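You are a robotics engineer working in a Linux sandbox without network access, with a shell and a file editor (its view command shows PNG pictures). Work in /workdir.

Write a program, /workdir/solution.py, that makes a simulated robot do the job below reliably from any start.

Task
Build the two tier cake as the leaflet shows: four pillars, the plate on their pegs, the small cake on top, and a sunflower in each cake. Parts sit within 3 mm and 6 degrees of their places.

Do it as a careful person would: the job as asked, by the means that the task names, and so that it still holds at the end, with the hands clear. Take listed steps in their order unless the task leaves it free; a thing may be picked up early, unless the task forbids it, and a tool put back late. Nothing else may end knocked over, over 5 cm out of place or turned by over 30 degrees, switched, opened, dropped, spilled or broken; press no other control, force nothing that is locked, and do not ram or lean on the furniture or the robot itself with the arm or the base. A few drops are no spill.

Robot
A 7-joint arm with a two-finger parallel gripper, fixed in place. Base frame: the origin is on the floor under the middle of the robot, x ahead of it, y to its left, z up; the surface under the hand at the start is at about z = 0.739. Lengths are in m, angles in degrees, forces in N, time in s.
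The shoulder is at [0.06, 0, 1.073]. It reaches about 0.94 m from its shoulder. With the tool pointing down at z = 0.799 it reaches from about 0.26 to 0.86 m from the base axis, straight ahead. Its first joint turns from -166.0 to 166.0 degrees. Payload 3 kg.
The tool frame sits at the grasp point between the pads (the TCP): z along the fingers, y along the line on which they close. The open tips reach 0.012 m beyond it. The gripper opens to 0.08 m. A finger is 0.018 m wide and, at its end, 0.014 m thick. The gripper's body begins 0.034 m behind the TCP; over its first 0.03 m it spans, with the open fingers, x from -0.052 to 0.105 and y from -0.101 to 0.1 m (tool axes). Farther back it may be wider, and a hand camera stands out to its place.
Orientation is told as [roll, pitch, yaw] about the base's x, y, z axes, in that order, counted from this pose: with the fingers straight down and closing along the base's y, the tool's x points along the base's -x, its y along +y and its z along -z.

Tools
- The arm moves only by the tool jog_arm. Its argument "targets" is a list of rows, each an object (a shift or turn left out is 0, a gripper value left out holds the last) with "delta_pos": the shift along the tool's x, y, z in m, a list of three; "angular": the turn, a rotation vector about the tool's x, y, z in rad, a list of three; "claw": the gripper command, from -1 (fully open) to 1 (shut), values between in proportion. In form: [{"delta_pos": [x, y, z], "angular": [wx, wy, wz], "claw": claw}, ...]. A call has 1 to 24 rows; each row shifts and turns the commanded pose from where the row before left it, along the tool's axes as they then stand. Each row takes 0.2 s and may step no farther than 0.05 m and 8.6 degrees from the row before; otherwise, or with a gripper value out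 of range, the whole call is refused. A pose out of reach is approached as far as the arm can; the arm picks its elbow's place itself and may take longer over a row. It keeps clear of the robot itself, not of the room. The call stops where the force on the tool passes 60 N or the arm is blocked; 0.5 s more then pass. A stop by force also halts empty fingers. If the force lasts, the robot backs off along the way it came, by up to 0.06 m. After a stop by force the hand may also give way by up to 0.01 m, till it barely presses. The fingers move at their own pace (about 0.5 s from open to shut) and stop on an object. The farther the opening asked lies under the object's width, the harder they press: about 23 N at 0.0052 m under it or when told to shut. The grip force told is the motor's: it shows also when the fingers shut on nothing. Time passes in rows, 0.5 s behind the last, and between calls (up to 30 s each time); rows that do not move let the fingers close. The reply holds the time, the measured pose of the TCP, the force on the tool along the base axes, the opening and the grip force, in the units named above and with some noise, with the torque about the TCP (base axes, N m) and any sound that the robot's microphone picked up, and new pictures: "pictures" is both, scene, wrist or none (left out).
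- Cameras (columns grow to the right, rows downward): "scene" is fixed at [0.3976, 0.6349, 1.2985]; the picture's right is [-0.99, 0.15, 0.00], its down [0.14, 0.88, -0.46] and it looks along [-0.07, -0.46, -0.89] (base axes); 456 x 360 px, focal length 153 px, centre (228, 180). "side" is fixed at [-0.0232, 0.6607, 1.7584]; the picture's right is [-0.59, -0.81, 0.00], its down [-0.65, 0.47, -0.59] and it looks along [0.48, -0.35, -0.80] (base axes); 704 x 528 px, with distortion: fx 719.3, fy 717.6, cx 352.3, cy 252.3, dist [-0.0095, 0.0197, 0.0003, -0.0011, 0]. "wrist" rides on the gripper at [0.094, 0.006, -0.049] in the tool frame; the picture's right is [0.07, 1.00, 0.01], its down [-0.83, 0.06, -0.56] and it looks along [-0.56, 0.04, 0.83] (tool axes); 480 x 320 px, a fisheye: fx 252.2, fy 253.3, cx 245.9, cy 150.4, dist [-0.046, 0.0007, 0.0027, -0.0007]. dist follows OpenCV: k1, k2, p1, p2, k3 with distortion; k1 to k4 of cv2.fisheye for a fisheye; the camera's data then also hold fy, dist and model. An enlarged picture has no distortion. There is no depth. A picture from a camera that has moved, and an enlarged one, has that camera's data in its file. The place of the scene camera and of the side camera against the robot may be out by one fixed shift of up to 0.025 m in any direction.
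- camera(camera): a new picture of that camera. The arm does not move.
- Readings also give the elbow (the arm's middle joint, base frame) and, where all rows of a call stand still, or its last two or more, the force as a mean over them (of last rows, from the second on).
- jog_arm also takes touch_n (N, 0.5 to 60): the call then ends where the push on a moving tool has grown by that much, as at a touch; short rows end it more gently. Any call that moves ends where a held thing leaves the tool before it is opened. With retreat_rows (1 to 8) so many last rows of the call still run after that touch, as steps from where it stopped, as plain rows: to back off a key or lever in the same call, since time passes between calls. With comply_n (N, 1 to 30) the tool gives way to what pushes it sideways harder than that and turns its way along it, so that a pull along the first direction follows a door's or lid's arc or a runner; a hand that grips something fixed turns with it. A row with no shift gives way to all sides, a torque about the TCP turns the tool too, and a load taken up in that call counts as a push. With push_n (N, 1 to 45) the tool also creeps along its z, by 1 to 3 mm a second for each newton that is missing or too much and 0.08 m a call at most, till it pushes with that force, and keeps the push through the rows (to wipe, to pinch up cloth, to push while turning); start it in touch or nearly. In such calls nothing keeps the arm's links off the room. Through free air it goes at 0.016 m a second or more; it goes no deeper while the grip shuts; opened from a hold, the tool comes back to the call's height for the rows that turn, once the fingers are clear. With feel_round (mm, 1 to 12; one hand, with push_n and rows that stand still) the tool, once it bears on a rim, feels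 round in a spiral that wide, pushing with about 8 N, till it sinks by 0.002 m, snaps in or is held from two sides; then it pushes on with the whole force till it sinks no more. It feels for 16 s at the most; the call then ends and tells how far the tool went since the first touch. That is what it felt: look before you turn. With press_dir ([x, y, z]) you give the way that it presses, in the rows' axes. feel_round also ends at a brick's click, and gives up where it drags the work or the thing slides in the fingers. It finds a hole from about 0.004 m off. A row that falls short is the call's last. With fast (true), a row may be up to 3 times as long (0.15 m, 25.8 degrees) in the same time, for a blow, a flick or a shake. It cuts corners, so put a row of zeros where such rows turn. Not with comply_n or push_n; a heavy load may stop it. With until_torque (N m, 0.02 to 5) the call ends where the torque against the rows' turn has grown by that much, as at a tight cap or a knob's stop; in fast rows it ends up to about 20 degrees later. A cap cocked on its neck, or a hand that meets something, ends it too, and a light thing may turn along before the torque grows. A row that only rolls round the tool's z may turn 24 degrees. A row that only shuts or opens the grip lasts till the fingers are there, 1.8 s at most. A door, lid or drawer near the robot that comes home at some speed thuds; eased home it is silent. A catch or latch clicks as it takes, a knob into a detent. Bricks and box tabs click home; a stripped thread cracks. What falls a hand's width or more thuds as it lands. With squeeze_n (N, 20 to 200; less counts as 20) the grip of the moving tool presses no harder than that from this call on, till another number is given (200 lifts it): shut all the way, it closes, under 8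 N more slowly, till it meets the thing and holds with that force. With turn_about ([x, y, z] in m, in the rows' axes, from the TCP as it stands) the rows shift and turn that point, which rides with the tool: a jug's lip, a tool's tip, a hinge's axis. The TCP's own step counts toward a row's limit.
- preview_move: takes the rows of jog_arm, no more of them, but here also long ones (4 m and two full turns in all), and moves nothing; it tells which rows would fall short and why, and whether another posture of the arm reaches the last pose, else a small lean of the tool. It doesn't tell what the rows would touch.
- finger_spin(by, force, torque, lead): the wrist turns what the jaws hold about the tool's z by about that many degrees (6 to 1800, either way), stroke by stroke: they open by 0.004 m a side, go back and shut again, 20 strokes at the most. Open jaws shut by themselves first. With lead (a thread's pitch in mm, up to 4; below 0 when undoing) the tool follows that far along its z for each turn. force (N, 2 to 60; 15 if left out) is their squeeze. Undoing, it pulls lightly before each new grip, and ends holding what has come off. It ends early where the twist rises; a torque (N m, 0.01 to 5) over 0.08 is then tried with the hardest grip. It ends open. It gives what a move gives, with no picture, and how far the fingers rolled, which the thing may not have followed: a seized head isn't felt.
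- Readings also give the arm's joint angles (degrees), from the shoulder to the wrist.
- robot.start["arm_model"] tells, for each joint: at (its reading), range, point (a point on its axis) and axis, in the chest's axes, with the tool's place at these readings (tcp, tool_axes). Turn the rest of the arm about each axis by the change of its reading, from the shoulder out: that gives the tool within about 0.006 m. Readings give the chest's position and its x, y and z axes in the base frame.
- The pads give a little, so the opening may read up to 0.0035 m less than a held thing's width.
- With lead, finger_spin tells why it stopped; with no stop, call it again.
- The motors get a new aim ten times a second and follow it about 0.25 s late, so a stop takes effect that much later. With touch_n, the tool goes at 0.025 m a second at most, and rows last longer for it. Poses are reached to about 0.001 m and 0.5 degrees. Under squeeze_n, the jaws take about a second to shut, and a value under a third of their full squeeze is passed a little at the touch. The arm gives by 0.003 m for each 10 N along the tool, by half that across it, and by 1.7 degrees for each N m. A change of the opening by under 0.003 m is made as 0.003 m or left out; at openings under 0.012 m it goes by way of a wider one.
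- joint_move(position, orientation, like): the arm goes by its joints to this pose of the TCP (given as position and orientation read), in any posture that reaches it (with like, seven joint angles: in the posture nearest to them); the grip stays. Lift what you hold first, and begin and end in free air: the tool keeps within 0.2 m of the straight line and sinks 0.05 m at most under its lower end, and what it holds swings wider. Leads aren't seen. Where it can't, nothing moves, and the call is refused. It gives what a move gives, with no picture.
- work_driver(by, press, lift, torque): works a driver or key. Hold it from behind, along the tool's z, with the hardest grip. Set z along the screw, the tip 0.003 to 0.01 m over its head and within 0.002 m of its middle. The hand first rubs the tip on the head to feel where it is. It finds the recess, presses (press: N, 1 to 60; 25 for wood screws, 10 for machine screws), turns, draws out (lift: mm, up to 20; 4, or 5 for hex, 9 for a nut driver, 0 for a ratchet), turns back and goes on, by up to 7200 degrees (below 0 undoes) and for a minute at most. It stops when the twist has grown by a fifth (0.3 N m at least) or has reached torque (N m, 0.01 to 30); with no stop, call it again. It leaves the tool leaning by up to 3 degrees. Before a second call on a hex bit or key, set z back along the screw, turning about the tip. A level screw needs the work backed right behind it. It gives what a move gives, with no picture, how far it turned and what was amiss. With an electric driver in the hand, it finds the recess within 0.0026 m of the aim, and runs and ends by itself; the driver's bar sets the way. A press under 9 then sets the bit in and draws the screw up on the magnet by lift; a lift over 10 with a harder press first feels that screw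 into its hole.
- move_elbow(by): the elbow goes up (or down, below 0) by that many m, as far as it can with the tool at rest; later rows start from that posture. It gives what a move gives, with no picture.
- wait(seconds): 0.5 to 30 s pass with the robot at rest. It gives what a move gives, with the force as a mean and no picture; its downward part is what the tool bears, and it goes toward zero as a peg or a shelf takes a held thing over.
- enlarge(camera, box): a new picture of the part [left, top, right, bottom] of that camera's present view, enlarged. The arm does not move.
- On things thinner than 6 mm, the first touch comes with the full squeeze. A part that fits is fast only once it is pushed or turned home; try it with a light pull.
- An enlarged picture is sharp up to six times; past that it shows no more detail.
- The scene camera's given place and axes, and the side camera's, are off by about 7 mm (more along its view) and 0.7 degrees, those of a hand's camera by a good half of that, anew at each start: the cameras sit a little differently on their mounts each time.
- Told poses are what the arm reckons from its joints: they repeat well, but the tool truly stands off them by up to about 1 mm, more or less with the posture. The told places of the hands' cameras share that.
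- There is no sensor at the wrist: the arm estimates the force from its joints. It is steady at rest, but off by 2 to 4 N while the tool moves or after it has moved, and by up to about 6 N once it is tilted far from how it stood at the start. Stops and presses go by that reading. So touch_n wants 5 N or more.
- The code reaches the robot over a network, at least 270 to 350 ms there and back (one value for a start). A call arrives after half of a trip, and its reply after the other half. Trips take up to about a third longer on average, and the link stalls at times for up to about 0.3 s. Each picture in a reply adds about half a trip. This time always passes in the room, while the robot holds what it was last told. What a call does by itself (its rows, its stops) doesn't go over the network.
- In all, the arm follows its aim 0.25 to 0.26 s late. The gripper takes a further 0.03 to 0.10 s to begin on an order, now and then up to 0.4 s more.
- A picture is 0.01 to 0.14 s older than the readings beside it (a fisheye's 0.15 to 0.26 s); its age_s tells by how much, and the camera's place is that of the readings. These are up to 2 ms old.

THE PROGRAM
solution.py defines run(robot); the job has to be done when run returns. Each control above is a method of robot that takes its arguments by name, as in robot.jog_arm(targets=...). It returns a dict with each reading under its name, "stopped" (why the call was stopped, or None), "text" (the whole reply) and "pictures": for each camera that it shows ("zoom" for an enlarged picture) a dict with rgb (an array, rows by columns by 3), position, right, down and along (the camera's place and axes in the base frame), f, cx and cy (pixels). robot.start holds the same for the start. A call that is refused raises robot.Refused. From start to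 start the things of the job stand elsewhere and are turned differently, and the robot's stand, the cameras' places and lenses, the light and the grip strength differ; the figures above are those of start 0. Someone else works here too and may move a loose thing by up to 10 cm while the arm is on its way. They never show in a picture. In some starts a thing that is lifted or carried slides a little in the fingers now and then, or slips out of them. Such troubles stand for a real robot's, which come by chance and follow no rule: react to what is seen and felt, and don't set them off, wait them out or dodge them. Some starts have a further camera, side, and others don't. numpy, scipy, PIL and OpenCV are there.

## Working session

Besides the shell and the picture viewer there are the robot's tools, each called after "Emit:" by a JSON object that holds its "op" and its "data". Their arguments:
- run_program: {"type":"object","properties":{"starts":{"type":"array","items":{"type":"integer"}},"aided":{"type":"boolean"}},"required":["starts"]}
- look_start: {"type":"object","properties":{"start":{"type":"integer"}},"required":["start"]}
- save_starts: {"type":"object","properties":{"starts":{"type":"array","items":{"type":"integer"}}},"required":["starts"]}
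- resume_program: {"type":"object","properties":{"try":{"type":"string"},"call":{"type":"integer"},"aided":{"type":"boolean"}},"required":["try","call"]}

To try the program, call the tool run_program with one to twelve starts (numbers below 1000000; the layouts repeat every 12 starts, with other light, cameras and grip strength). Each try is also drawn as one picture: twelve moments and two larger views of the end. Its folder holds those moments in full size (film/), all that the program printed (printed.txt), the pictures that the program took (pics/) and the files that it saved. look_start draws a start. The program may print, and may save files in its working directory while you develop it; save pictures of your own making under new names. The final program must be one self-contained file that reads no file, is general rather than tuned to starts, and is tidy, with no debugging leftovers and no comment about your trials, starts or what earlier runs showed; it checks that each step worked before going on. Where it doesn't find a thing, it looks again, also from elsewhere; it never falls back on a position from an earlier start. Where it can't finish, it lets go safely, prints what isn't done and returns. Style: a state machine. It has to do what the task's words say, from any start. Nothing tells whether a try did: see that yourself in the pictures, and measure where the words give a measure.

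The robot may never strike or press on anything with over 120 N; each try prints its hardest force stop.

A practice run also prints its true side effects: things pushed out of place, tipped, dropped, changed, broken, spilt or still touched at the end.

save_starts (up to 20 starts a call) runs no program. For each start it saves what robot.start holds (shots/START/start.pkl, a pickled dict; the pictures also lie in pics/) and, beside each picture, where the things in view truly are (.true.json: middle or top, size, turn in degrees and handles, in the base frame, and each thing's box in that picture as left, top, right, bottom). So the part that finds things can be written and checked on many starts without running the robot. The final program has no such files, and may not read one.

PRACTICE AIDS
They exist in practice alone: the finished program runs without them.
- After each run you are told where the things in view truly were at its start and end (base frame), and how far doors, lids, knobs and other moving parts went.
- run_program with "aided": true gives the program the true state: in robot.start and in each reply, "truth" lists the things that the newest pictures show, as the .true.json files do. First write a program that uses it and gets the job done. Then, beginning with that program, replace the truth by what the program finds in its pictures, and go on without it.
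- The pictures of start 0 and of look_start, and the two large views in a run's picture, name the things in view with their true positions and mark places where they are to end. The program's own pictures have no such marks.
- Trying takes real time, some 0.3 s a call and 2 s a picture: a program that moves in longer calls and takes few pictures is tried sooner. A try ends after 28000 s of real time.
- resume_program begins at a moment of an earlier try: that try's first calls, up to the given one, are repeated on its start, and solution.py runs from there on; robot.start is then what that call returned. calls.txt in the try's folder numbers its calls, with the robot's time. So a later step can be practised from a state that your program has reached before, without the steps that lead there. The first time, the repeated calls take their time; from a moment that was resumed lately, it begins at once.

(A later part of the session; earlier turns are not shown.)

```bash
cd /workdir && cat src/04_find.py src/05_arm.py
```

```text
# -------------------------------------------------------------------------------- rough finding

def ramp(value, low, high):
    return np.clip((value - low) / (high - low), 0, 1)


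def colour_maps(view):
    """How much each pixel looks like the stuff that the things are made of, from 0 to 1."""
    r, g, b = np.moveaxis(cv2.GaussianBlur(view.rgb, (0, 0), 0.6), 2, 0)
    warm = (r - b) / (r + b + 20)
    white = view.tint("white")
    ridge = white - cv2.morphologyEx(white, cv2.MORPH_OPEN,
                                     cv2.getStructuringElement(cv2.MORPH_ELLIPSE, (23, 23)))
    return {
        "sponge": ramp(warm, 0.3, 0.42) * ramp(g / (r + 5), 0.4, 0.5),
        "velvet": ramp((r - g) / (r + g + 20), 0.2, 0.3) * ramp((r + b - 2 * g) / (r + 20), 0.1, 0.25),
        "petal": ramp((g - 2 * b) / (g + 20), 0.1, 0.4) * ramp(g, 60, 90) * ramp(r - g, -10, 5),
        "stick": ramp(ridge, 0.05, 0.5) * ramp(warm, 0.16, 0.07),
        "wood": ramp(warm, 0.1, 0.18),
        "paper": ramp(r, 85, 110) * ramp(warm, -0.08, -0.03),
        "white": white,
    }


class Chart:
    """Top views of the table, made from a sweep of plain pictures, and the things that they show."""
    CELL = 3 * MM
    CORNER = np.array([-0.36, -0.93])
    SIZE = (460, 620)

    def __init__(self, views, table, scale):
        self.views, self.table, self.scale = views, table, scale
        self.maps = [colour_maps(view) for view in views]
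        self.xy = self.CORNER + np.moveaxis(np.indices(self.SIZE), 0, 2) * self.CELL
        self.fixtures = np.full(self.SIZE, table)   # how high the blocks and the leaflet stand

    def cells(self, points):
        cells = np.rint((points[:, :2] - self.CORNER) / self.CELL).astype(np.int32)
        return cells.clip(0, np.array(self.SIZE, np.int32) - 1)

    def within(self, point, radius):
        return norm(self.xy - point[:2]) < radius

    def layers(self, stuff, height):
        """For each view, what it shows at that height over the table, and where it sees at all."""
        points = np.dstack([self.xy, np.full(self.SIZE, self.table + height)])
        for view, maps in zip(self.views, self.maps):
            pixels = view.pixels(points).astype(np.float32)
            seen = cv2.remap(view.free, pixels, None, cv2.INTER_NEAREST)
            yield (cv2.remap(maps[stuff], pixels, None, cv2.INTER_LINEAR),
                   seen * ramp(norm(points - view.pose.p), 0.95, 0.6))

    @staticmethod
    def merged(layers):
        values, weights = (np.array(column) for column in zip(*layers))
        return ((values * weights).sum(0) / (weights.sum(0) + 0.3)).astype(np.float32)

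    def level(self, stuff, height):
        return self.merged(self.layers(stuff, height))

    def ring_mean(self, image, inner, outer):
        half = int(outer * self.scale / self.CELL)
        radii = norm(np.indices((2 * half + 1,) * 2).T - half) * self.CELL / self.scale
        ring = (radii >= inner) & (radii <= outer)
        return cv2.filter2D(image, -1, ring / ring.sum())

    def peaks(self, scores, least, apart, most):
        """The best places in {height: score}, the best first."""
        heights, stack = list(scores), np.array(list(scores.values()))
        best, found = stack.max(0) * self.within(SHOULDER, 0.96), []
        while best.max() > least and len(found) < most:
            row, column = np.unravel_index(best.argmax(), self.SIZE)
            found.append(np.r_[self.xy[row, column], self.table + heights[stack[:, row, column].argmax()]])
            best[self.within(found[-1], apart)] = 0
        return found

    def blobs(self, stuff, heights, ring, around):
        levels = {height: self.level(stuff, height) for height in heights}
        return {height: self.ring_mean(level, *ring) - self.ring_mean(level, *around)
                for height, level in levels.items()}

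    def large_cakes(self):
        return self.peaks(self.blobs("sponge", [0.05], (0, 0.125), (0.15, 0.17)), 0.25, 0.2, 1)

    def small_cakes(self):
        scores = self.blobs("velvet", [0.03, 0.06], (0, 0.056), (0.062, 0.075))
        return [Pose(point - 0.03 * UP) for point in self.peaks(scores, 0.06, 0.1, 2)]

    def flowers(self, allowed):
        scores = self.blobs("petal", [0.03, 0.042, 0.08], (0.018, 0.04), (0.046, 0.06))
        scores = {height: score * allowed for height, score in scores.items()}
        points = self.peaks(scores, 0.1, 0.07, 3)
        return [Pose(point - 0.042 * UP) for point in sorted(points[:2], key=reach) + points[2:]]

    def plates(self):
        layers = []
        for white, seen in self.layers("white", 0.005):
            steps = []
            for way in circle(24)[:, :2] * self.scale / self.CELL:
                inside, rim, outside = (np.roll(white, np.rint(-way * radius).astype(int), (0, 1))
                                        for radius in (0.045, 0.072, 0.085))
                steps.append(ramp(np.minimum(inside, rim) - outside, 0.03, 0.2))
            layers.append((np.mean(steps, axis=0), ndimage.minimum_filter(seen, 40)))
        return [Pose(point) for point in self.peaks({0: self.merged(layers)}, 0.5, 0.1, 2)]

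    def pillars(self, allowed):
        levels = [self.level("stick", height * self.scale) for height in (0.05, 0.07, 0.09)]
        score = np.min([self.ring_mean(level, 0, 0.007) for level in levels], axis=0)
        score = (score - self.ring_mean(score, 0.016, 0.024)) * allowed
        return [Pose(point) for point in self.peaks({0.006: score}, 0.25, 0.035, 6)]

    def loose_parts(self, cake):
        """Rough poses of the flowers, pillars, plate and small cake; also charts the fixtures."""
        plates, small_cakes = self.plates(), self.small_cakes()
        known = self.within(cake, 0.145 * self.scale)
        for part in plates[:1] + small_cakes[:1]:
            known |= self.within(part.p, 0.085 * self.scale)
        covered = ndimage.grey_closing(self.level("paper", 0.0) > 0.5, 9) & ~known
        core = ndimage.distance_transform_edt(covered) * self.CELL > 0.085
        leaflet = covered & (ndimage.distance_transform_edt(~core) * self.CELL < 0.125) & core.any()
        allowed = ~known & ~leaflet
        flowers = self.flowers(allowed)
        for part in flowers:
            known |= self.within(part.p, 0.05)
        blocks = ndimage.grey_opening((self.level("wood", 0.04) > 0.5) & ~known, 3)
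        slope = 3 * ndimage.distance_transform_edt(leaflet) * self.CELL
        self.fixtures = self.table + np.maximum(np.minimum(slope, 0.27), 0.045 * blocks)
        return flowers, self.pillars(allowed), plates, small_cakes


# ---------------------------------------------------------------------------------- arm and eye

def stance(pose):
    """A tool pose as bearing, reach, height, lean (two values) and twist of the wrist."""
    attitude = yaw(-bearing(pose.p)) @ pose.R @ FINGERS_DOWN
    lean = swing(UP, attitude[:, 2])
    twist = Pose(R=rotation(-lean) @ attitude).heading
    return np.r_[bearing(pose.p), reach(pose.p), pose.p[2], lean[:2], wrap(twist - 45 * DEG) + 45 * DEG]


def from_stance(angle, radius, z, lean_x=0.0, lean_y=0.0, twist=0.0):
    return Pose(polar(angle, radius, z),
                yaw(angle) @ rotation([lean_x, lean_y, 0]) @ yaw(twist) @ FINGERS_DOWN)


def stretch(pose):
    """How far the wrist is from the shoulder; the arm is straight at 0.719 m."""
    shoulder = pose.inward(SHOULDER)
    return np.hypot(shoulder[2] + 0.207, norm(shoulder[:2]) - 0.088)


def route(start, goal, height, stride):
    """Poses, one a row, that lead up to a height, round the robot and down to the goal."""
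    first, last = stance(start), stance(goal)
    raised = [np.r_[end[:2], max(height, end[2]), end[3:]] for end in (first, last)]
    for corner, end in zip(raised, (start, goal)):
        corner[1] -= max(0, stretch(from_stance(*corner)) - max(0.7, stretch(end)))
    stances = [first]
    for a, b in zip([first, *raised], [*raised, last]):
        change = b - a
        length = np.hypot(change[0] * max(a[1], b[1]), norm(change[1:3]))
        lean = max(norm(a[3:5]), norm(b[3:5]))
        turn = abs(change[0] + change[5]) + norm(change[3:5]) + abs(change[0]) * lean
        count = int(np.ceil(max(length, 0.31 * turn) / stride - 1e-6))
        stances += list(np.linspace(a, b, count + 1)[1:])
    eased = ndimage.uniform_filter1d(np.array(stances + [last] * 2), 3, axis=0, mode="nearest")
    return [from_stance(*one) for one in eased]


def line(start, goal, step):
    turn = rotation_vector(start.R.T @ goal.R)
    count = int(max(norm(goal.p - start.p) / step, norm(turn) / (5 * DEG))) + 1
    return [Pose(start.p + share * (goal.p - start.p), start.R @ rotation(share * turn))
            for share in np.arange(1, count + 1) / count]


class Arm:
    ROW_TIME = 0.2
    PAD_GIVE = 0.13 * MM   # for each newton

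    def __init__(self, robot):
        self.robot = robot
        self.note(robot.start)

    def note(self, reply):
        turned = Rotation.from_euler("xyz", reply["orientation"], degrees=True).as_matrix()
        self.pose = Pose(reply["position"], turned @ FINGERS_DOWN)
        self.force = np.array(reply["wrist_force"], float)
        self.gap, self.squeeze = reply["finger_gap"], reply["gripper_force"]
        self.joints = reply["joint angles"]
        return reply.get("stopped")

    def rows(self, path):
        steps = [a.inverse() @ b for a, b in zip([self.pose] + path, path)]
        return [{"delta_pos": step.p.tolist(), "angular": rotation_vector(step.R).tolist()}
                for step in steps]

    def can_follow(self, path):
        thinned = path[::-(len(path) // 24 + 1)][::-1]
        try:
            return "fall short" not in self.robot.preview_move(targets=self.rows(thinned))["text"]
        except self.robot.Refused:
            return False

    def follow(self, path, **options):
        """Moves through the poses; returns why it was stopped, if it was."""
        for _ in range(6):
            rows = self.rows(path)
            stops = (self.note(self.robot.jog_arm(targets=rows[first:first + 24], **options))
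                     for first in range(0, len(rows), 24))
            stopped = next(filter(None, stops), None)
            if not (stopped and "left the tool" in stopped and self.holds()):
                break
            nearest = np.argmin([norm(pose.outward(0.1 * X) - self.pose.outward(0.1 * X)) for pose in path])
            path = line(self.pose, path[nearest], 0.01) + path[nearest + 1:]
        return stopped

    def slide(self, goal, speed, **options):
        return self.follow(line(self.pose, goal, speed * self.ROW_TIME), **options)

    def settle(self, goal, point=np.zeros(3), within=0.3 * MM):
        """Nudges the sticking joints until a point that rides with the tool stands over its goal."""
        for attempt in range(10):
            lack = goal.outward(point) - self.pose.outward(point)
            if norm(lack * (1, 1, 0.3)) < within * (1 + attempt / 8):
                break
            aim = self.pose.shifted(lack)
            self.follow([aim.shifted(1.5 * MM * UP), aim, aim, aim])

    def raise_elbow(self):
        """Brings back an elbow that has wandered off to one side; the tool stays where it is."""
        if abs(self.joints[2]) > 20:
            angles = Rotation.from_matrix(self.pose.R @ FINGERS_DOWN).as_euler("xyz", degrees=True)
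            like = [min(bearing(self.pose.p) / DEG, 95), self.joints[1], 0, *self.joints[3:]]
            with suppress(self.robot.Refused):
                self.note(self.robot.joint_move(position=self.pose.p.tolist(), orientation=angles.tolist(),
                                                like=[float(angle) for angle in like]))

    def rest(self):
        self.note(self.robot.wait(seconds=0.5))

    def set_gap(self, gap):
        rows = [{"claw": float(np.clip(1 - gap / 0.04, -1, 1))}] + [{"delta_pos": [0, 0, 0]}] * 2
        self.note(self.robot.jog_arm(targets=rows))

    def close_on(self, gap, force):
        """Closes to that gap, and a step or two further if the thing is too soft to bear that force."""
        for step in range(3):
            self.set_gap(gap - step * 3.2 * MM)
            self.rest()
            if self.squeeze > force:
                break

    def holds(self):
        """Whether something still presses on the pads; a light grip may read as none for a moment."""
        for _ in range(2):
            if self.squeeze < 0.9:
                self.rest()
        return self.squeeze >= 0.9


class Eye:
    """The wrist camera."""

    def __init__(self, robot, arm):
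        self.robot, self.arm = robot, arm
        view = View(robot.camera(camera="wrist")["pictures"]["wrist"], Pose(), Pose())
        self.lens = view.lens
        self.bracket = arm.pose.inverse() @ view.told   # where the camera is said to sit on the tool
        self.mount = Pose()                             # how it truly sits against that

    def pixels(self, tool, points):
        return self.lens.pixels((tool @ self.bracket @ self.mount).inward(points))

    def look(self, points=None, margin=0.0):
        """A picture, enlarged to the given points and a margin (m) round them where they allow it."""
        self.arm.rest()
        box = None
        if points is not None:
            around = points[:, None] + margin * np.vstack([np.eye(3), -np.eye(3)])
            pixels = self.pixels(self.arm.pose, around.reshape(-1, 3)).clip(0, self.lens.size)
            side = max(int(np.ptp(pixels, axis=0).max()), 80)
            if side < self.lens.size[1]:
                corner = np.clip((pixels.min(0) + pixels.max(0) - side) // 2, 0, self.lens.size - side)
                box = [int(value) for value in (*corner, *(corner + side))]
        if box:
            picture = self.robot.enlarge(camera="wrist", box=box)["pictures"]["zoom"]
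        else:
            picture = self.robot.camera(camera="wrist")["pictures"]["wrist"]
        view = View(picture, self.mount, self.bracket)
        for hull in finger_hulls(self.arm.gap):
            view.screen(view.tool.outward(hull))
        return view
```

```bash
cd /workdir && cat src/06_plan.py src/07_job.py
```

```text
# ------------------------------------------------------------------------------ parts and grips

@dataclass(frozen=True, eq=False)
class Kind:
    """A kind of part, how to see it and how to hold it; sizes are nominal."""
    name: str
    shape: tuple
    round_shape: tuple    # what of it looks the same however it is turned about its axis
    height: float
    width: float          # where it is held
    slack: float          # how much wider the jaws open
    pinch: float          # how far under the width they are sent at first
    force: float          # with how much it has to be held
    tips: float           # how high the finger tips stand on the part
    press: float          # how far past its seat it is lowered
    aside: float = 0.0    # how far from its axis the grip is
    roll: float = 0.0     # by how much the outer finger of such a grip is rolled downward
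    leans: tuple = (0,)   # by how many degrees the hand may lean against its axis
    marks: tuple = ()     # what tells its turn: tint, count, and the rings that they lie on
    turns: int = 24       # in how many ways round it may be seated

    @property
    def soft(self):
        return self.force < 7

    def hull(self, pose, scale):
        return pose.outward(np.vstack([solid.hull() for solid in self.shape]) * scale)


FLOWER = Kind("sunflower", FLOWER_SHAPE, ROUND_FLOWER, height=51.3 * MM, width=34.2 * MM,
              slack=12 * MM, pinch=5 * MM, force=2.8, tips=42.5 * MM, press=-0.5 * MM,
              leans=(0, 12, 22, 30, 37, 44, 52, 60, 68), marks=("yellow", 11, ((42, 41.5), (43, 41.5))))
PILLAR = Kind("pillar", PILLAR_SHAPE, (replace(PILLAR_SHAPE[0], shown=(32, 99)),), height=97.6 * MM,
              width=20 * MM, slack=14 * MM, pinch=5 * MM, force=12, tips=77 * MM, press=1.5 * MM,
              leans=(0, 20, 40, 55, 70, 90))
PLATE = Kind("plate", PLATE_SHAPE, PLATE_RIM, height=37.5 * MM, width=20.5 * MM,
             slack=16 * MM, pinch=6 * MM, force=12, tips=17 * MM, press=1.5 * MM,
             leans=(0, 12, 22), marks=("dark", 4, ((62, 6), (64, 6))), turns=4)
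SMALL_CAKE = Kind("small cake", SMALL_CAKE_SHAPE, SMALL_CAKE_SHAPE, height=56 * MM, width=51.3 * MM,
                  slack=8.7 * MM, pinch=2.7 * MM, force=3.0, tips=23 * MM, press=-2.5 * MM,
                  aside=37.4 * MM, roll=20 * DEG, marks=("white", 12, ((30, 55), (38, 53), (46, 48))), turns=12)


@dataclass(frozen=True, eq=False)
class Step:
    """A step of the leaflet."""
    name: str
    kind: Kind
    seat: np.ndarray   # where the part's foot belongs, from the top of the large cake's tube
    depth: float       # how far it slides into or onto what takes it


STEPS = (
    Step("sunflower in the large cake", FLOWER, -32.5 * MM * UP, 33 * MM),
    *(Step(f"pillar {k + 1}", PILLAR, PEG_CIRCLE[k] - 32.4 * MM * UP, 33 * MM) for k in (0, 1, 3, 2)),
    Step("plate on the pillars", PLATE, 58.9 * MM * UP, 6.5 * MM),
    Step("small cake on the plate", SMALL_CAKE, 64.9 * MM * UP, 31.5 * MM),
    Step("sunflower in the small cake", FLOWER, 85 * MM * UP, 36 * MM),
)

HAND = np.vstack([lattice((-52, -101, -100), (38, 101, -34), 15),
                  lattice((38, -25, -85), (115, 35, -34), 15),
                  lattice((-50, -50, -290), (50, 50, -100), 30)]) * MM


def grips(kind, part, scale, table):
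    """The tool poses that hold a part, each with how far the hand leans against its axis."""
    fingers = np.vstack(finger_hulls(kind.width))
    if part.tilt > 70 * DEG:
        uphill = part.R.T @ UP
        headings = np.arctan2(uphill[1], uphill[0]) + np.array([0, np.pi])
    else:
        headings = np.arange(0, 360, 15) * DEG
    for lean, side in product(np.unique(np.outer(kind.leans, (-1, 1))) * DEG, (1, -1) if kind.aside else (0,)):
        attitude = rotation(lean * Y - side * kind.roll * X) @ FINGERS_DOWN
        if kind is PILLAR:
            grasp = (kind.tips * scale + 12 * MM) * UP
        else:
            corner = np.array([9 * np.sign(-lean), 0, 12]) * MM
            along = corner * (min(1, abs(lean) / (40 * DEG)), 0, 1)
            grasp = (-(attitude @ along)[0], side * kind.aside * scale, kind.tips * scale - (attitude @ corner)[2])
        for heading in headings:
            tool = part @ Pose(R=yaw(heading)) @ Pose(grasp, attitude)
            lowest = tool.outward(fingers)[:, 2].min()
            yield tool.shifted(max(0, table + 1 * MM - lowest) * UP), abs(lean)


def strain(tool):
    """How awkward a tool pose is for the arm."""
    _, _, _, lean_x, lean_y, twist = stance(tool)
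    if stretch(tool) > 0.7185 or abs(twist - 45 * DEG) > 150 * DEG:
        return np.inf
    return (6 * ramp(stretch(tool), 0.69, 0.7185) ** 2 + 0.2 * abs(twist) + lean_x ** 2 + 0.5 * lean_y ** 2
            + ramp(abs(twist - 45 * DEG), 135 * DEG, 150 * DEG))


class Terrain:
    """How high things stand over each cell of a chart."""
    MARGINS = (0.0, 0.009, 0.018, 0.03)

    def __init__(self, chart, hulls):
        self.chart = chart
        heights = chart.fixtures.copy()
        for hull in hulls:
            for z in np.linspace(hull[:, 2].min(), hull[:, 2].max(), 6)[:-1]:
                mask = np.zeros(chart.SIZE, np.uint8)
                cv2.fillConvexPoly(mask, cv2.convexHull(chart.cells(hull[hull[:, 2] >= z])[:, ::-1]), 1)
                heights[mask > 0] = np.maximum(heights[mask > 0], z + np.ptp(hull[:, 2]) / 5)
        self.grown = [ndimage.maximum_filter(heights, 1 + 2 * round(margin / chart.CELL))
                      for margin in self.MARGINS]

    def room(self, points):
        """About how far the points keep from everything, up to the widest margin."""
        cells = tuple(self.chart.cells(points).T)
        over = [points[:, 2] - heights[cells] for heights in self.grown]
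        return min(self.MARGINS[-1], *(np.maximum(gap, margin).min()
                                       for gap, margin in zip(over, (-np.inf, *self.MARGINS))))

    def crowding(self, tool, gap):
        hand = self.room(tool.outward(HAND))
        fingers = self.room(tool.outward(np.vstack(finger_hulls(gap))))
        return 10 * (1 - hand / self.MARGINS[-1]) ** 2 + 3 * ramp(fingers, 0, -0.03)


# -------------------------------------------------------------------------------- state machine

class Job:
    """Each state is a method that returns the next state; a Trouble leads to RECOVER."""
    TRIES = 8          # troubles allowed for one step
    GOOD = 0.5         # the least quality of a fit that is believed

    def __init__(self, robot):
        self.robot = robot
        self.arm = Arm(robot)
        self.eye = Eye(robot, self.arm)
        self.table, self.scale = 0.739, 1.0
        self.cake = None      # the top of the large cake's tube, with x toward a socket
        self.chart = None
        self.spots = {}       # kind -> rough poses of the loose parts
        self.built = {}       # step -> the part's pose on the large cake
        self.part = None      # the pose of the part to be picked
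        self.held = None      # the pose of the held part in the tool frame
        self.turn = 0.0       # how far round its seat the held part goes down
        self.troubles = 0

    def run(self):
        state = self.survey
        while state:
            try:
                state = state()
            except (Trouble, self.robot.Refused) as trouble:
                print(f"{state.__name__}: {trouble}")
                self.troubles += 1
                state = self.recover if self.troubles <= self.TRIES else self.give_up

    @property
    def step(self):
        return next((step for step in STEPS if step not in self.built), None)

    @property
    def kind(self):
        return self.step.kind

    # ----- states

    def survey(self):
        """SURVEY: looks round until the large cake shows."""
        views, start = [], bearing(self.arm.pose.p)
        for turn in (0, 28, 56, -28, 84, -56, 112, -84):
            self.travel(from_stance(start + turn * DEG, 0.38, self.table + 0.38))
            views.append(self.eye.look())
            self.chart = Chart(views, self.table, self.scale)
            for spot in self.chart.large_cakes() if len(views) > 2 else ():
                if self.find_large_cake(spot):
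                    return self.calibrate
        raise Trouble("the large cake is not in sight")

    def calibrate(self):
        """CALIBRATE: views the sockets from many sides, for the cake's pose and the camera's own."""
        views = []
        for twist, roll, pitch, height in ((0, 0, 0, 0.2), (-75, 0, 0, 0.11), (0, 24, 0, 0.12),
                                           (0, 0, 24, 0.13), (0, -24, 0, 0.12), (90, 0, 0, 0.1),
                                           (170, 0, 0, 0.11), (80, 0, 0, 0.2)):
            attitude = yaw(bearing(self.cake.p) + twist * DEG) @ rotation(np.array([roll, pitch, 0]) * DEG)
            self.travel(Pose(self.cake.p + attitude @ (0.02, 0, height), attitude @ FINGERS_DOWN))
            views.append(self.eye.look(self.cake.outward(0.08 * circle(12)), 0.005))
            found, self.scale, self.eye.mount = calibrate(views, self.cake, self.scale, self.eye.mount)
            self.cake = found.pose
        if found.quality < self.GOOD:
            self.cake, self.scale, self.eye.mount = None, 1.0, Pose()
            raise Trouble("the views of the large cake do not agree")
        outward = bearing(self.cake.p)
        self.cake = Pose(self.cake.p, yaw(outward + wrap(self.cake.heading - outward, np.pi / 2)))
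        self.table = self.cake.p[2] - LARGE_CAKE_HEIGHT * self.scale
        return self.sweep

    def sweep(self):
        """SWEEP: charts the table and the loose parts; from elsewhere after each trouble."""
        radius, count = ((0.38, 6), (0.38, 6), (0.48, 7), (0.32, 8))[self.troubles % 4]
        turns = bearing(self.cake.p) + (np.arange(count) - (count - 1) / 2) * 22 * DEG
        if bearing(self.arm.pose.p) > bearing(self.cake.p) + 10 * DEG:
            turns = turns[::-1]
        views = []
        for turn in turns - max(0, turns.max() - 108 * DEG):
            self.travel(from_stance(turn, radius, self.table + 0.38))
            views.append(self.eye.look())
        self.chart = Chart(views, self.table, self.scale)
        self.spots = dict(zip((FLOWER, PILLAR, PLATE, SMALL_CAKE), self.chart.loose_parts(self.cake.p)))
        return self.find

    def find(self):
        """FIND: looks at the next likely spot from two sides."""
        spots = self.spots[self.kind]
        while spots:
            self.part = self.inspect(spots.pop(0))
            if self.part:
                return self.pick
        raise Trouble(f"no {self.kind.name} is in sight")

    def pick(self):
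        """PICK: looks once more from just above the part, grips it and lifts it clear."""
        kind, arm = self.kind, self.arm
        grip = self.choose_grip()
        arm.set_gap(self.opening)
        self.travel(self.before(grip))
        view = self.eye.look(kind.hull(self.part, self.scale), 0.008)
        found = fit(kind.shape, self.scale, [self.part], [view], [1.5, 1.5, 0.3, 0.5, 0.5, 1], 6)
        if found.quality < self.GOOD or norm(found.pose.p - self.part.p) > 5 * MM:
            raise Trouble(f"the {kind.name} is no longer where it was")
        grip = found.pose @ self.part.inverse() @ grip
        self.part = found.pose
        self.expect(arm.slide(grip, 0.025, touch_n=9))
        arm.settle(grip, within=0.7 * MM)
        arm.close_on(kind.width * self.scale - kind.pinch, kind.force)
        self.held = arm.pose.inverse() @ self.part
        self.expect(arm.slide(arm.pose.shifted(0.05 * UP), 0.03))
        return self.carry

    def carry(self):
        """CARRY: brings the part over its seat, and sees that the cake is still there."""
        self.check_grip()
        self.turn = self.choose_turn()
        self.check_cake(self.seated(self.step.depth * self.scale + 0.04))
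        self.travel(self.seated(self.step.depth * self.scale + 0.04))
        self.check_grip()
        return self.insert

    def insert(self):
        """INSERT: lowers the part slowly until it bears on its seat."""
        arm = self.arm
        self.expect(arm.slide(self.seated(self.step.depth * self.scale + 6 * MM), 0.04))
        self.check_grip()
        mouth = self.seated(self.step.depth * self.scale + 2 * MM)
        self.expect(arm.slide(mouth, 0.01))
        arm.settle(mouth, self.held.p)
        arm.slide(self.seated(-self.kind.press), 0.005, touch_n=7)
        self.check_grip()
        if not self.sits(arm.pose @ self.held, 4 * MM - self.kind.press):
            raise Trouble(f"the {self.kind.name} does not go home")
        return self.release

    def release(self):
        """RELEASE: opens and draws the hand back."""
        self.arm.set_gap(self.opening)
        self.held = None
        self.expect(self.arm.slide(self.before(self.arm.pose), 0.04))
        return self.verify

    def verify(self):
        """VERIFY: measures the part in its seat."""
        step, views = self.step, []
        for rise in (0.0, 0.1):
            self.travel(self.arm.pose.shifted(rise * UP))
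            views.append(self.eye.look(step.kind.hull(self.seat(), self.scale), 0.008))
        found = fit(step.kind.shape, self.scale, [self.seat()], views, [2, 2, 5, 3, 3, 3], 8)
        if found.quality < self.GOOD or not self.sits(found.pose, 2.8 * MM):
            raise Trouble(f"the {step.kind.name} does not sit in its place")
        self.built[step] = self.cake.inverse() @ found.pose
        self.troubles = 0
        print(f"done: {step.name}")
        return self.find if self.step else self.finish

    def finish(self):
        self.travel(from_stance(bearing(self.cake.p), 0.36, self.table + 0.42))

    def recover(self):
        return self.give_up

    def give_up(self):
        print("not done:", ", ".join(step.name for step in STEPS if step not in self.built))

    # ----- seeing

    def find_large_cake(self, spot):
        top = np.r_[spot[:2], self.table + LARGE_CAKE_HEIGHT]
        self.travel(from_stance(bearing(top), reach(top) + 0.04, top[2] + 0.2))
        view = self.eye.look(top + 0.11 * circle(12))
        tube = fit(TUBE, 1.0, [Pose(top)], [view], [50, 50, 0.1, 0.1, 0.1, 0.1], 45).pose.p
        guesses = [Pose(tube + share * (tube - view.pose.p), yaw(angle * DEG))
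                   for share in (-0.08, -0.04, 0, 0.04, 0.08) for angle in range(0, 90, 3)]
        found = fit(LARGE_CAKE, 1.0, guesses, [view], [20, 20, 20, 0.1, 0.1, 5], 3)
        self.cake = found.pose if found.quality > self.GOOD else None
        return self.cake

    def inspect(self, spot):
        """The pose of the loose part near a rough one, or None."""
        kind, views = self.kind, []
        middle = spot.outward(0.5 * kind.height * self.scale * UP)
        for side in (-1, 1) if bearing(self.arm.pose.p) < bearing(middle) else (1, -1):
            radius = np.clip(reach(middle) - 0.08, 0.36, 0.7)
            self.travel(from_stance(bearing(middle) + side * 0.1 / radius, radius, self.table + 0.23))
            views.append(self.eye.look(kind.hull(spot, self.scale), 0.025))
        guesses, pivot = [spot], Pose(middle)
        if kind is FLOWER:
            pivot = Pose(spot.outward(43 * MM * self.scale * UP))
            guesses += [nudged(spot, pivot, np.r_[0, 0, 0, 47 * way]) for way in circle(24)]
        found = fit(kind.round_shape, self.scale, guesses, views, [20, 20, 20, 5, 5, 5], 22, pivot)
        if kind.marks:
            guess = turned_to_marks(found.pose, self.scale, views, *kind.marks)
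            found = fit(kind.shape, self.scale, [guess], views, [5, 5, 5, 5, 5, 2], 1, pivot)
        return found.pose if found.quality > self.GOOD else None

    def check_grip(self):
        """Feels that the part is still held, and measures how it sits in the fingers."""
        kind, arm = self.kind, self.arm
        view = self.eye.look(kind.hull(arm.pose @ self.held, self.scale), 0.006)
        squash = 1 - (arm.gap + arm.PAD_GIVE * arm.squeeze) / (kind.width * self.scale)
        fits = []
        for view.squash in squash + np.linspace(-0.03, 0.03, 7) if kind.soft else [0.0]:
            fits.append(fit(kind.shape, self.scale, [view.tool @ self.held], [view],
                            [1, 1.5, 1.5, 2, 3, 2], 5, view.tool))
        found = min(fits, key=lambda one: one.error)
        if found.quality < self.GOOD:
            raise Trouble(f"the {kind.name} is not in the hand")
        self.held = view.tool.inverse() @ found.pose

    def landmarks(self):
        """The outlines that show on top of what is built so far."""
        shapes = {step: placed(step.kind.shape, Pose(pose.p / self.scale, pose.R))
                  for step, pose in self.built.items()}
        tiers = [shape for step, shape in shapes.items() if step.kind in (PLATE, SMALL_CAKE)]
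        if tiers:
            return tiers[-1]
        return sum((shapes.get(step) or placed(SOCKET if step.kind is PILLAR else TUBE,
                                               Pose(step.seat * (1, 1, 0))) for step in STEPS[:5]), ())

    def check_cake(self, near):
        """Looks past the held part at the cake, from a tool pose as near the given one as will do."""
        shape = self.landmarks()
        points = self.cake.outward(np.vstack([solid.hull() for solid in shape]) * self.scale)
        held = self.kind.hull(self.held, self.scale)
        free = np.zeros(self.eye.lens.size[::-1], np.uint8)
        free[5:230, 20:-20] = 1
        cv2.fillConvexPoly(free, cv2.convexHull(self.eye.pixels(Pose(), held).astype(np.int32)), 0)

        def merit(shift):
            tool = near.shifted(shift)
            if stretch(tool) > 0.69 or reach(tool.p) < 0.33 or reach(tool.p) > reach(near.p) + 0.05 or strain(tool) == np.inf:
                return -np.inf
            pixels = self.eye.pixels(tool, points).astype(int).clip(0, self.eye.lens.size - 1)
            return min(free[pixels[:, 1], pixels[:, 0]].mean(), 0.55) - norm(shift)

        self.travel(near.shifted(max(lattice((-0.2, -0.2, 0), (0.2, 0.2, 0.15), 0.051), key=merit)))
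        view = self.eye.look(points, 0.005)
        view.screen(view.tool.outward(held))
        found = fit(shape, self.scale, [self.cake], [view], [5, 5, 0.1, 0.1, 0.1, 2], 8)
        if found.quality < self.GOOD:
            raise Trouble("the large cake is no longer where it was")
        self.cake = Pose([*found.pose.p[:2], self.cake.p[2]], yaw(found.pose.heading))

    # ----- planning and moving

    @property
    def opening(self):
        return self.kind.width * self.scale + self.kind.slack

    def seat(self, turn=None):
        return self.cake @ Pose(self.step.seat * self.scale, yaw(self.turn if turn is None else turn))

    def sits(self, pose, within):
        return norm(pose.p - self.seat().p) < within and pose.tilt < 5.5 * DEG

    def seated(self, above=0.0):
        """The tool pose that holds the part so far above its seat."""
        return (self.seat() @ self.held.inverse()).shifted(above * UP)

    @staticmethod
    def before(tool):
        """Where the hand stands before it reaches in, and after it has let go."""
        return tool @ Pose(0.07 * unit((UP - tool.axis) @ tool.R * (1, 0, 1)))

    def terrain(self):
        hulls = [kind.hull(spot, self.scale) for kind, spots in self.spots.items() for spot in spots]
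        if self.cake:
            hulls += [self.cake.outward(LARGE_CAKE_BODY.hull() * self.scale)]
            hulls += [step.kind.hull(self.cake @ pose, self.scale) for step, pose in self.built.items()]
        return Terrain(self.chart, hulls)

    def turns(self, held, terrain):
        """The ways round in which a part held so can be seated, as (cost, turn), the best first."""
        options = []
        for turn in np.linspace(0, 2 * np.pi, self.kind.turns or 24, endpoint=False):
            tool = self.seat(turn) @ held.inverse()
            options.append((strain(tool) + terrain.crowding(tool, self.opening), turn))
        return sorted(options)

    def choose_grip(self):
        terrain = self.terrain()
        options = [(strain(tool) + terrain.crowding(tool, self.opening) + 3 * lean ** 2 + lean, tool)
                   for tool, lean in grips(self.kind, self.part, self.scale, self.table)]
        options = [(cost + self.turns(tool.inverse() @ self.part, terrain)[0][0], tool)
                   for cost, tool in sorted(options, key=lambda option: option[0])[:16]]
        for cost, tool in sorted(options, key=lambda option: option[0]):
            if cost < np.inf and self.arm.can_follow(self.path(self.before(tool)) + [tool]):
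                return tool
        raise Trouble(f"the {self.kind.name} is out of reach")

    def choose_turn(self):
        for cost, turn in self.turns(self.held, self.terrain()):
            tool = self.seat(turn) @ self.held.inverse()
            if cost < np.inf and self.arm.can_follow(self.path(tool.shifted(0.07 * UP)) + [tool]):
                return turn
        raise Trouble(f"the {self.kind.name} cannot be seated as it is held")

    def path(self, goal):
        """The lowest route to the goal on which the hand and its load keep clear."""
        start, stride = self.arm.pose, 0.022 if self.held else 0.045
        if self.chart is None:
            return route(start, goal, goal.p[2], stride)
        points = [HAND, *finger_hulls(self.arm.gap)]
        points = np.vstack(points + ([self.kind.hull(self.held, self.scale)] if self.held else []))
        terrain = self.terrain()
        ends = [(end.p, terrain.room(end.outward(points)) - 2 * MM) for end in (start, goal)]

        def clear(pose):
            wanted = min(0.025, *(room + 0.5 * max(0, norm((pose.p - p)[:2]) - 0.02) for p, room in ends))
            return terrain.room(pose.outward(points)) > wanted

        for height in (0, *np.arange(max(start.p[2], goal.p[2]), self.table + 0.42, 0.025)):
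            path = route(start, goal, height, stride)
            if all(clear(pose) for a, b in zip(path, path[1:]) for pose in line(a, b, 0.02)):
                break
        return path

    def travel(self, goal):
        off = self.arm.pose.inverse() @ goal
        if norm(off.p) > 4 * MM or norm(rotation_vector(off.R)) > 1.5 * DEG:
            self.expect(self.arm.follow(self.path(goal)))
            self.arm.raise_elbow()

    @staticmethod
    def expect(stopped):
        if stopped:
            raise Trouble(f"the arm was stopped: {stopped}")


def run(robot):
    Job(robot).run()
```

```bash
cd /workdir && cat dev/hooks.py dev/d3.py dev/d7.py mk mr tools/lg tools/ed.py tools/show.py tools/chart.py dev/replay.py dev/lib.py tools/mont.py; ls runs | tail -20; ls shots | head -30
```

```text
# ======================= DEV HOOKS =======================
import pickle as _pk, time as _time, traceback as _tb
np.set_printoptions(precision=2,suppress=True,linewidth=250)
_LOG=[]; _CLK=[0.]; _TRUTH={}
def _say(*a): _LOG.append('%6.1f '%_CLK[0]+' '.join(str(x) for x in a))
_print=print
def print(*a): _say('PRINT',*a)
class _Rec:
    def __init__(s,r): s.r=r; s.start=r.start; s.Refused=r.Refused; s.tape=[('start',None,s.strip(r.start))]; s.truth(r.start)
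    def strip(s,r): return dict(r,pictures={k:{a:b for a,b in p.items() if a!='rgb'} for k,p in r.get('pictures',{}).items()})
    def truth(s,r):
        for t in r.get('truth') or []:
            L=_TRUTH.setdefault(t['name'],[]); c=np.array(t['centre'])
            if not any(norm(c-x)<.0016 for x in L):
                L.append(c)
                if _CLK[0]>0: _say('    true',t['name'],t['centre'],'yaw',t['yaw'],'tilt',t['tilt'],t['foot_top_z'])
    def __getattr__(s,n):
        def call(**k):
            r=getattr(s.r,n)(**k); s.tape.append((n,k,s.strip(r))); _CLK[0]=r.get('clock',_CLK[0])
            if 'position' in r:
                extra=[l for l in r['text'].split('\n') if l.split(':')[0] not in('clock','position','orientation','wrist_force','moment','finger_gap','gripper_force','joint angles','elbow','chest position','chest axes','mean force',"joints allow a turn about the tool's z of")]
                _say(' #%d'%(len(s.tape)-1),n[:4],len(k.get('targets',[])),{a:b for a,b in k.items() if a not in('targets','position','orientation','like')} or '',r['position'],r['orientation'],'F',r['wrist_force'],'gap',r['finger_gap'],r['gripper_force'],(r['stopped'] or '')[:60],[e for e in extra if not e.startswith('stopped')] or '','j%d,%d'%(r['joint angles'][0],r['joint angles'][2]))
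            elif n=='preview_move' and 'short' in r['text']: _say('  preview',r['text'][:200])
            s.truth(r); return r
        return call
def _report(F):
    d={}
    for t in F.traces: d.setdefault(t.solid.profile[0][0],[]).append(t)
    return f"q {F.quality:.2f} p {F.pose.p*1e3} tilt {swing(UP,F.pose.axis)[:2]/DEG} hd {F.pose.heading/DEG:.1f} "+' '.join(f"{k}:{agreement(v):.2f}/{sum(len(t.sure) for t in v)}" for k,v in d.items())
_fit=fit; _NF=[0]; _ONFIT=[]; _GF=[]
def fit(shape,scale,guesses,views,*a,**k):
    import sys
    F=_fit(shape,scale,guesses,views,*a,**k); _NF[0]+=1; who=sys._getframe(1).f_code.co_name
    if not views[0].squash: _say('  fit%d'%_NF[0],who,_report(F),'moved',(F.pose.p-guesses[0].p)*1e3)
    if who=='check_grip': _GF.append((F.error,_NF[0],views[0].squash,F.quality))
    for f in _ONFIT: f(_NF[0],who,F,(shape,scale,guesses,views)+a,k)
    return F
def _wrap(name):
    f=getattr(Job,name)
    def g(s,*a,**k):
        if name!='check_grip':
            _say('STATE',name,s.step and s.step.name,'call',len(s.robot.tape)-1)
            if name in('find','carry','insert','release','pick','verify','recover'):
                d={k:v for k,v in s.__dict__.items() if k not in('robot','arm','eye','chart','spots','built','survey')}
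                _SNAP[len(s.robot.tape)-1]=(name,_flat(d),_flat({k.name:v for k,v in s.spots.items()}),_flat({STEPS.index(k):v for k,v in s.built.items()}),_flat(s.eye.mount),_flat(s.eye.bracket),s.chart and s.chart.fixtures)
        r=f(s,*a,**k)
        if name=='calibrate': _say('  CAL',s.cake.p*1e3,s.cake.heading/DEG,'S %.4f'%s.scale,'table %.4f'%s.table,s.eye.mount.p*1e3,rotation_vector(s.eye.mount.R)/DEG)
        if name=='check_grip' and s.held: _say('  held',s.held.p*1e3,'axis',s.held.axis[:2]/DEG,'tcp in part',s.held.inverse().p*1e3/s.scale,'err %.2f fit%d sq %.3f q %.2f'%min(_GF),'%d/%d'%(_GF.index(min(_GF)),len(_GF))); _GF.clear()
        if name=='verify' and s.built: p=list(s.built.values())[-1]; _say('  BUILT',list(s.built)[-1].name,p.p*1e3/s.scale,'tilt %.1f'%(p.tilt/DEG),'hd %.1f'%(p.heading/DEG))
        return r
    g.__name__=name; setattr(Job,name,g)
_SNAP={}
def _flat(x): return ('P',x.p,x.R) if isinstance(x,Pose) else {k:_flat(v) for k,v in x.items()} if isinstance(x,dict) else [_flat(v) for v in x] if isinstance(x,list) else x
def _full(x): return Pose(x[1],x[2]) if isinstance(x,tuple) and len(x)==3 and isinstance(x[0],str) else {k:_full(v) for k,v in x.items()} if isinstance(x,dict) else [_full(v) for v in x] if isinstance(x,list) else x
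for _n,_f in list(vars(Job).items()):
    if _n=='check_grip' or (callable(_f) and (_f.__doc__ or '').split(':')[0].isupper()): _wrap(_n)
def _resume(rec,blob):
    name,d,spots,built,mount,bracket,fix=_pk.loads(__import__('zlib').decompress(blob))
    rec.start=rec.wait(seconds=.5)
    j=Job(rec); j.__dict__.update(_full(d)); j.spots={k:_full(spots[k.name]) for k in(FLOWER,PILLAR,PLATE,SMALL_CAKE)}
    j.built={STEPS[k]:_full(v) for k,v in built.items()}; j.eye.mount=_full(mount); j.eye.bracket=_full(bracket)
    j.chart=Chart([],j.table,j.scale); j.chart.fixtures=fix; j.survey=getattr(j,name); return j
_START=Job
def run(robot):
    rec=_Rec(robot)
    try: _START(rec).run()
    except StopIteration: pass
    except Exception: _say('CRASH',_tb.format_exc())
    finally:
        if not hasattr(type(robot),'offline_tape'):
            open('log.txt','w').write('\n'.join(_LOG)+'\n'); _pk.dump(rec.tape,open('tape.pkl','wb')); _pk.dump(_SNAP,open('snap.pkl','wb'))
def _sweep(j):
    """SWEEP: from truth"""
    for b in (-35,35):
        j.travel(from_stance(bearing(j.cake.p)+b*DEG,.38,j.table+.38)); j.eye.look()
    j.chart=Chart([],j.table,j.scale); j.spots={}
    for name,k in (('red velvet top tier',SMALL_CAKE),('white separator plate',PLATE),('white cake pillar',PILLAR),('sunflower pick',FLOWER)):
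        j.spots[k]=[Pose(c-UP*k.height*j.scale/2+[.003,-.003,.002]) for c in sorted(_TRUTH[name],key=reach)]
    return j.find
Job.sweep=_sweep; _wrap('sweep')
_TRIALS=[(20,23,5),(10,20,5),(0,20,5),(15,18,5),(20,23,2.6),(10,20,2.6),(0,20,2.6)]
def _survey(j):
    a=j.arm; r=j.robot
    def tr(): return [t for t in r.camera(camera='wrist')['truth'] if 'velvet' in t['name']][0]
    c=_TRUTH['red velvet top tier'][0]
    j.travel(from_stance(bearing(c),reach(c),1.0)); t=tr(); S=t['size'][0]/.1452; z0=t['foot_top_z'][0]
    for tilt,tips,force in _TRIALS:
        t=tr(); c=np.array(t['centre']); F=Pose([c[0],c[1],z0],yaw(bearing(c)))
        if t['tilt']>2: _say('Q fell',t); return
        R=rotation(-tilt*DEG*X)@FINGERS_DOWN; g=F@Pose(np.array([0,35-5*np.sin(tilt*DEG),tips])*MM*S-12*MM*R[:,2],R)
        op=(57+tilt*.15)*MM*S
        a.set_gap(op); a.slide(g.shifted(-.06*g.axis),.1); s=a.slide(g,.02,touch_n=7); a.settle(g,within=.7*MM)
        def st(): t=tr(); return 't%d %s'%(t['tilt'],((np.array(t['centre'])-c-(a.pose.p-g.p))@F.R*1e3).round().astype(int))
        o=['Q %2d %d y%2d'%(tilt,tips,(t['yaw']-F.heading/DEG)%90),'BUMP' if s else '']
        for k in range(3):
            a.set_gap((47+tilt*.09)*MM*S-k*3.2*MM); left=r.tape[-1][2]['stopped']; a.rest(); o.append('%.1f:%.1f%s'%(a.gap/S*1e3,a.squeeze,'!' if left else ''))
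            if a.squeeze>force: break
        o+=[st()]; n=len(r.tape)
        s=a.slide(g.shifted(.03*UP),.03); o+=['up','%.1f'%a.squeeze,st(),'LOST' if s else '!'*sum(bool(x[2]['stopped']) for x in r.tape[n:])]
        if not s:
            a.note(r.wait(seconds=20)); f=a.force[2]; o+=['20s','%.1f'%a.squeeze,st(),'Fz',f]
        a.slide(a.pose.shifted(-max(0,tr()['centre'][2]-c[2]-.002)*UP),.01); a.set_gap(op); a.rest(); a.slide(g.shifted(-.06*g.axis),.03); _say(*o,a.force[2])
        if tr()['centre'][2]>c[2]+.01: _say('Q STUCK'); return
Job.survey=_survey
#!/bin/bash
cd /workdir; cat src/*.py dev/hooks.py "$@" > solution.py; python -c "import solution"
#!/bin/bash
# mr run call [extra.py]: solution.py that resumes at a state of an earlier run
cd /workdir; python - $1 $2 <<'P'
import pickle,sys,zlib
b=zlib.compress(pickle.dumps(pickle.load(open(f'runs/{sys.argv[1]}/snap.pkl','rb'))[int(sys.argv[2])]))
open('/tmp/res.py','w').write(f'\n_START=lambda rec:_resume(rec,{b!r})\n')
P
shift 2; ./mk /tmp/res.py "$@"
#!/bin/bash
# lg run [from-pattern] [to-pattern]
sed -n "/${2:-CAL}/,/${3:-ZZZ}/p" /workdir/runs/$1/log.txt | grep -v ' wait ' | cut -c1-190
def sub(f,a,b):
    f='/workdir/'+f; s=open(f).read(); assert s.count(a)==1,(f,s.count(a),a[:60]); open(f,'w').write(s.replace(a,b))
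def between(f,a,z,b):
    f='/workdir/'+f; s=open(f).read(); assert s.count(a)==1,(f,s.count(a),a[:60]); i=s.index(a); j=s.index(z,i+len(a)) if z else len(s); open(f,'w').write(s[:i]+b+s[j:])
BASE,SHAPES,SIGHT,FIND,ARM,PLAN,JOB=['src/'+n+'.py' for n in '01_base 02_shapes 03_sight 04_find 05_arm 06_plan 07_job'.split()]
# show.py run:fit,fit,... run:fit ...  -> /tmp/a.png
import sys; sys.path.insert(0,'/workdir/dev'); exec(open('/workdir/dev/lib.py').read())
from replay import *
ims=[]
for a in sys.argv[1:]:
    D,ns=a.split(':'); ns=[int(n) for n in ns.split(',')]
    def on(n,who,F,args,k):
        if n in ns:
            for v in args[3]: im=draw(v,F.traces); cv2.putText(im,f'{D} {n} {who} {F.quality:.2f}',(5,20),0,.6,(0,255,0),2); ims.append(im)
        if n>=max(ns): raise StopIteration
    replay('/workdir/runs/'+D,on)
sheet(ims,min(4,len(ims)),380)
# chart.py run ... : terrain and spots after the first sweep, with the current code
import sys; sys.path.insert(0,'/workdir/dev'); exec(open('/workdir/dev/lib.py').read())
from replay import *
ims=[]
for D in sys.argv[1:]:
    def prep(m):
        def find(j):
            T=j.terrain(); im=cv2.applyColorMap(np.clip((T.grown[0]-j.table)/.15*255,0,255).astype(np.uint8),cv2.COLORMAP_VIRIDIS)
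            for k,sp in j.spots.items():
                for i,p in enumerate(sp): c=j.chart.cells(p.p[None])[0]; cv2.putText(im,k.name[:2]+str(i),(int(c[1]),int(c[0])),0,.35,(255,255,255),1)
            for n,L in m._TRUTH.items():
                for c in j.chart.cells(np.array(L)): cv2.circle(im,(int(c[1]),int(c[0])),2,(0,0,255),-1)
            c=j.chart.cells(j.cake.p[None])[0]; im=np.pad(im,((200,200),(200,200),(0,0)))[c[0]:c[0]+400,c[1]:c[1]+400].copy()
            cv2.putText(im,D,(5,15),0,.5,(0,255,0),1); ims.append(im); raise StopIteration
        m.Job.find=find
    m=replay('/workdir/runs/'+D,None,current(),prep); print([l for l in m._LOG if 'CRASH' in l] or '',end='')
sheet(ims,min(4,len(ims)),400,'/tmp/b.png')
"""replay(folder, onfit, code=None): runs a try's program again on its recorded replies"""
import pickle, glob, cv2, sys, types, numpy as np
class Tape:
    offline_tape=True
    class Refused(Exception): pass
    def __init__(s,D):
        s.t=pickle.load(open(D+'/tape.pkl','rb')); s.i=0; s.start=s.t[0][2]
        s.files=[f for f in sorted(glob.glob(D+'/pics/*.png')) if '/000_' not in f]; s.k=0; s.last=s.start
    def __getattr__(s,n):
        def call(**k):
            pic=n in('camera','enlarge')
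            if s.i+1>=len(s.t): raise StopIteration
            if not pic and s.t[s.i+1][0]!=n: return s.last if n!='preview_move' else {'text':''}
            s.i+=1
            while pic and s.t[s.i][0] not in('camera','enlarge'):
                s.i+=1
                if s.i>=len(s.t): raise StopIteration
            r=s.t[s.i][2]
            if 'position' in r: s.last=r
            r=dict(r,pictures={a:dict(p) for a,p in r['pictures'].items()})
            for p in r['pictures'].values(): p['rgb']=cv2.imread(s.files[s.k])[...,::-1]; s.k+=1
            return r
        return call
def current(): return ''.join(open(f).read() for f in sorted(glob.glob('/workdir/src/*.py')))+open('/workdir/dev/hooks.py').read()
def module(code):
    m=types.ModuleType('sol'); sys.modules['sol']=m; exec(compile(code,'sol','exec'),m.__dict__); return m
def replay(D,onfit=None,code=None,prep=None):
    m=module(code or open(D+'/solution.py').read())
    if onfit: m._ONFIT.append(onfit)
    if prep: prep(m)
    m.run(Tape(D)); return m
import glob, pickle, sys, time, os
for _f in sorted(glob.glob('/workdir/src/*.py')): exec(compile(open(_f).read(),_f,'exec'))
np.set_printoptions(precision=2,suppress=True,linewidth=200)
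def load(f,mount=Pose()):
    p=pickle.load(open(f,'rb')); v=View(p,mount,Pose()); v.tool=Pose(p['tool_p'],p['tool_R']); v.truth=p.get('truth'); return v
def draw(view,traces):
    im=view.rgb[...,::-1].astype(np.uint8).copy(); im[view.free==0]//=2
    for t in traces:
        if t.view is not view: continue
        for q,m,s in zip(t.pixels,t.misses,t.sure):
            cv2.circle(im,tuple(int(x) for x in np.round(q*16)),20,(255,0,255) if s>.5 and abs(m)<.6+t.solid.rough else (0,0,255) if s>.5 else (255,128,0),-1,cv2.LINE_AA,4)
    return im
def sheet(ims,n=4,w=400,out='/tmp/a.png'):
    ims=[cv2.resize(i,(w,int(w*i.shape[0]/i.shape[1])),interpolation=cv2.INTER_AREA) for i in ims]
    h=max(i.shape[0] for i in ims); ims=[np.pad(i,((0,h-i.shape[0]),(0,0),(0,0))) for i in ims]
    ims+=[0*ims[0]]*(-len(ims)%n)
    cv2.imwrite(out,np.vstack([np.hstack(ims[i:i+n]) for i in range(0,len(ims),n)]))
def report(F):
    d={}
    for t in F.traces: d.setdefault(t.solid.profile[0],[]).append(t)
    return f"q {F.quality:.2f} p {F.pose.p*1e3} tilt {swing(UP,F.pose.axis)[:2]/DEG} hd {F.pose.heading/DEG:.1f} "+' '.join(f"{k}:{agreement(v):.2f}/{np.median(np.concatenate([t.misses[t.sure>.5] for t in v]+[[0]])):.2f}" for k,v in d.items())
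def tune(F,S):
    d={}
    for t in F.traces: d.setdefault(t.solid.profile,[]).append(t)
    for prof,ts in d.items():
        A=[];b=[]
        pr=np.array(prof,float)
        for t in ts:
            fr=F.pose@Pose(t.solid.at.p*S,t.solid.at.R); k=t.sure>.6
            P=fr.inward(t.points[k])/S*1e3; N=t.normals[k]@fr.R; r=norm(P[:,:2]); nr=(N[:,:2]*P[:,:2]).sum(1)/r
            j=norm(np.c_[r,P[:,2]][:,None]-pr).argmin(1); a=np.zeros((len(r),len(pr),2)); a[np.arange(len(r)),j]=np.c_[nr,N[:,2]]
            A.append(a.reshape(len(r),2*len(pr))); b.append(t.misses[k]/S)
        A=np.vstack(A); b=np.concatenate(b); w=np.ones(len(b))
        for i in range(20):
            x=np.linalg.solve((A.T*w)@A+.3*np.eye(A.shape[1]),(A.T*w)@b); w=1/(1+((b-A@x)/(.2+ts[0].solid.rough))**2)
        print('   ',[(round(float(u),2),round(float(v),2),int(n)) for (u,v),n in zip(pr+x.reshape(-1,2),(A[:,::2]!=0).sum(0))],'mad %.2f'%np.median(abs(b-A@x)))
import sys
from PIL import Image, ImageDraw
# usage: mont.py out ncols width files...
out,n,W=sys.argv[1],int(sys.argv[2]),int(sys.argv[3])
fs=sys.argv[4:]
ims=[Image.open(f).convert('RGB') for f in fs]
ims=[im.resize((W,int(im.height*W/im.width)),Image.LANCZOS) for im in ims]
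h=max(i.height for i in ims)
M=Image.new('RGB',(W*n,h*((len(ims)+n-1)//n)))
for i,im in enumerate(ims):
    ImageDraw.Draw(im).text((3,3),'/'.join(fs[i].split('/')[-3:])[-40:],fill=(255,0,255))
    M.paste(im,((i%n)*W,(i//n)*h))
M.save(out)
016_start59
017_start49
018_start2
018_start5
019_start2
020_start2
020_start4
021_start4
022_start4
023_start2
024_start2
024_start9
025_start2
026_start0
026_start1
026_start2
026_start3
026_start4
026_start6
026_start7
0
1
10
11
12
13
14
15
16
17
18
19
2
20
21
22
23
3
30
31
32
35
4
42
43
44
47
5
6
7
```

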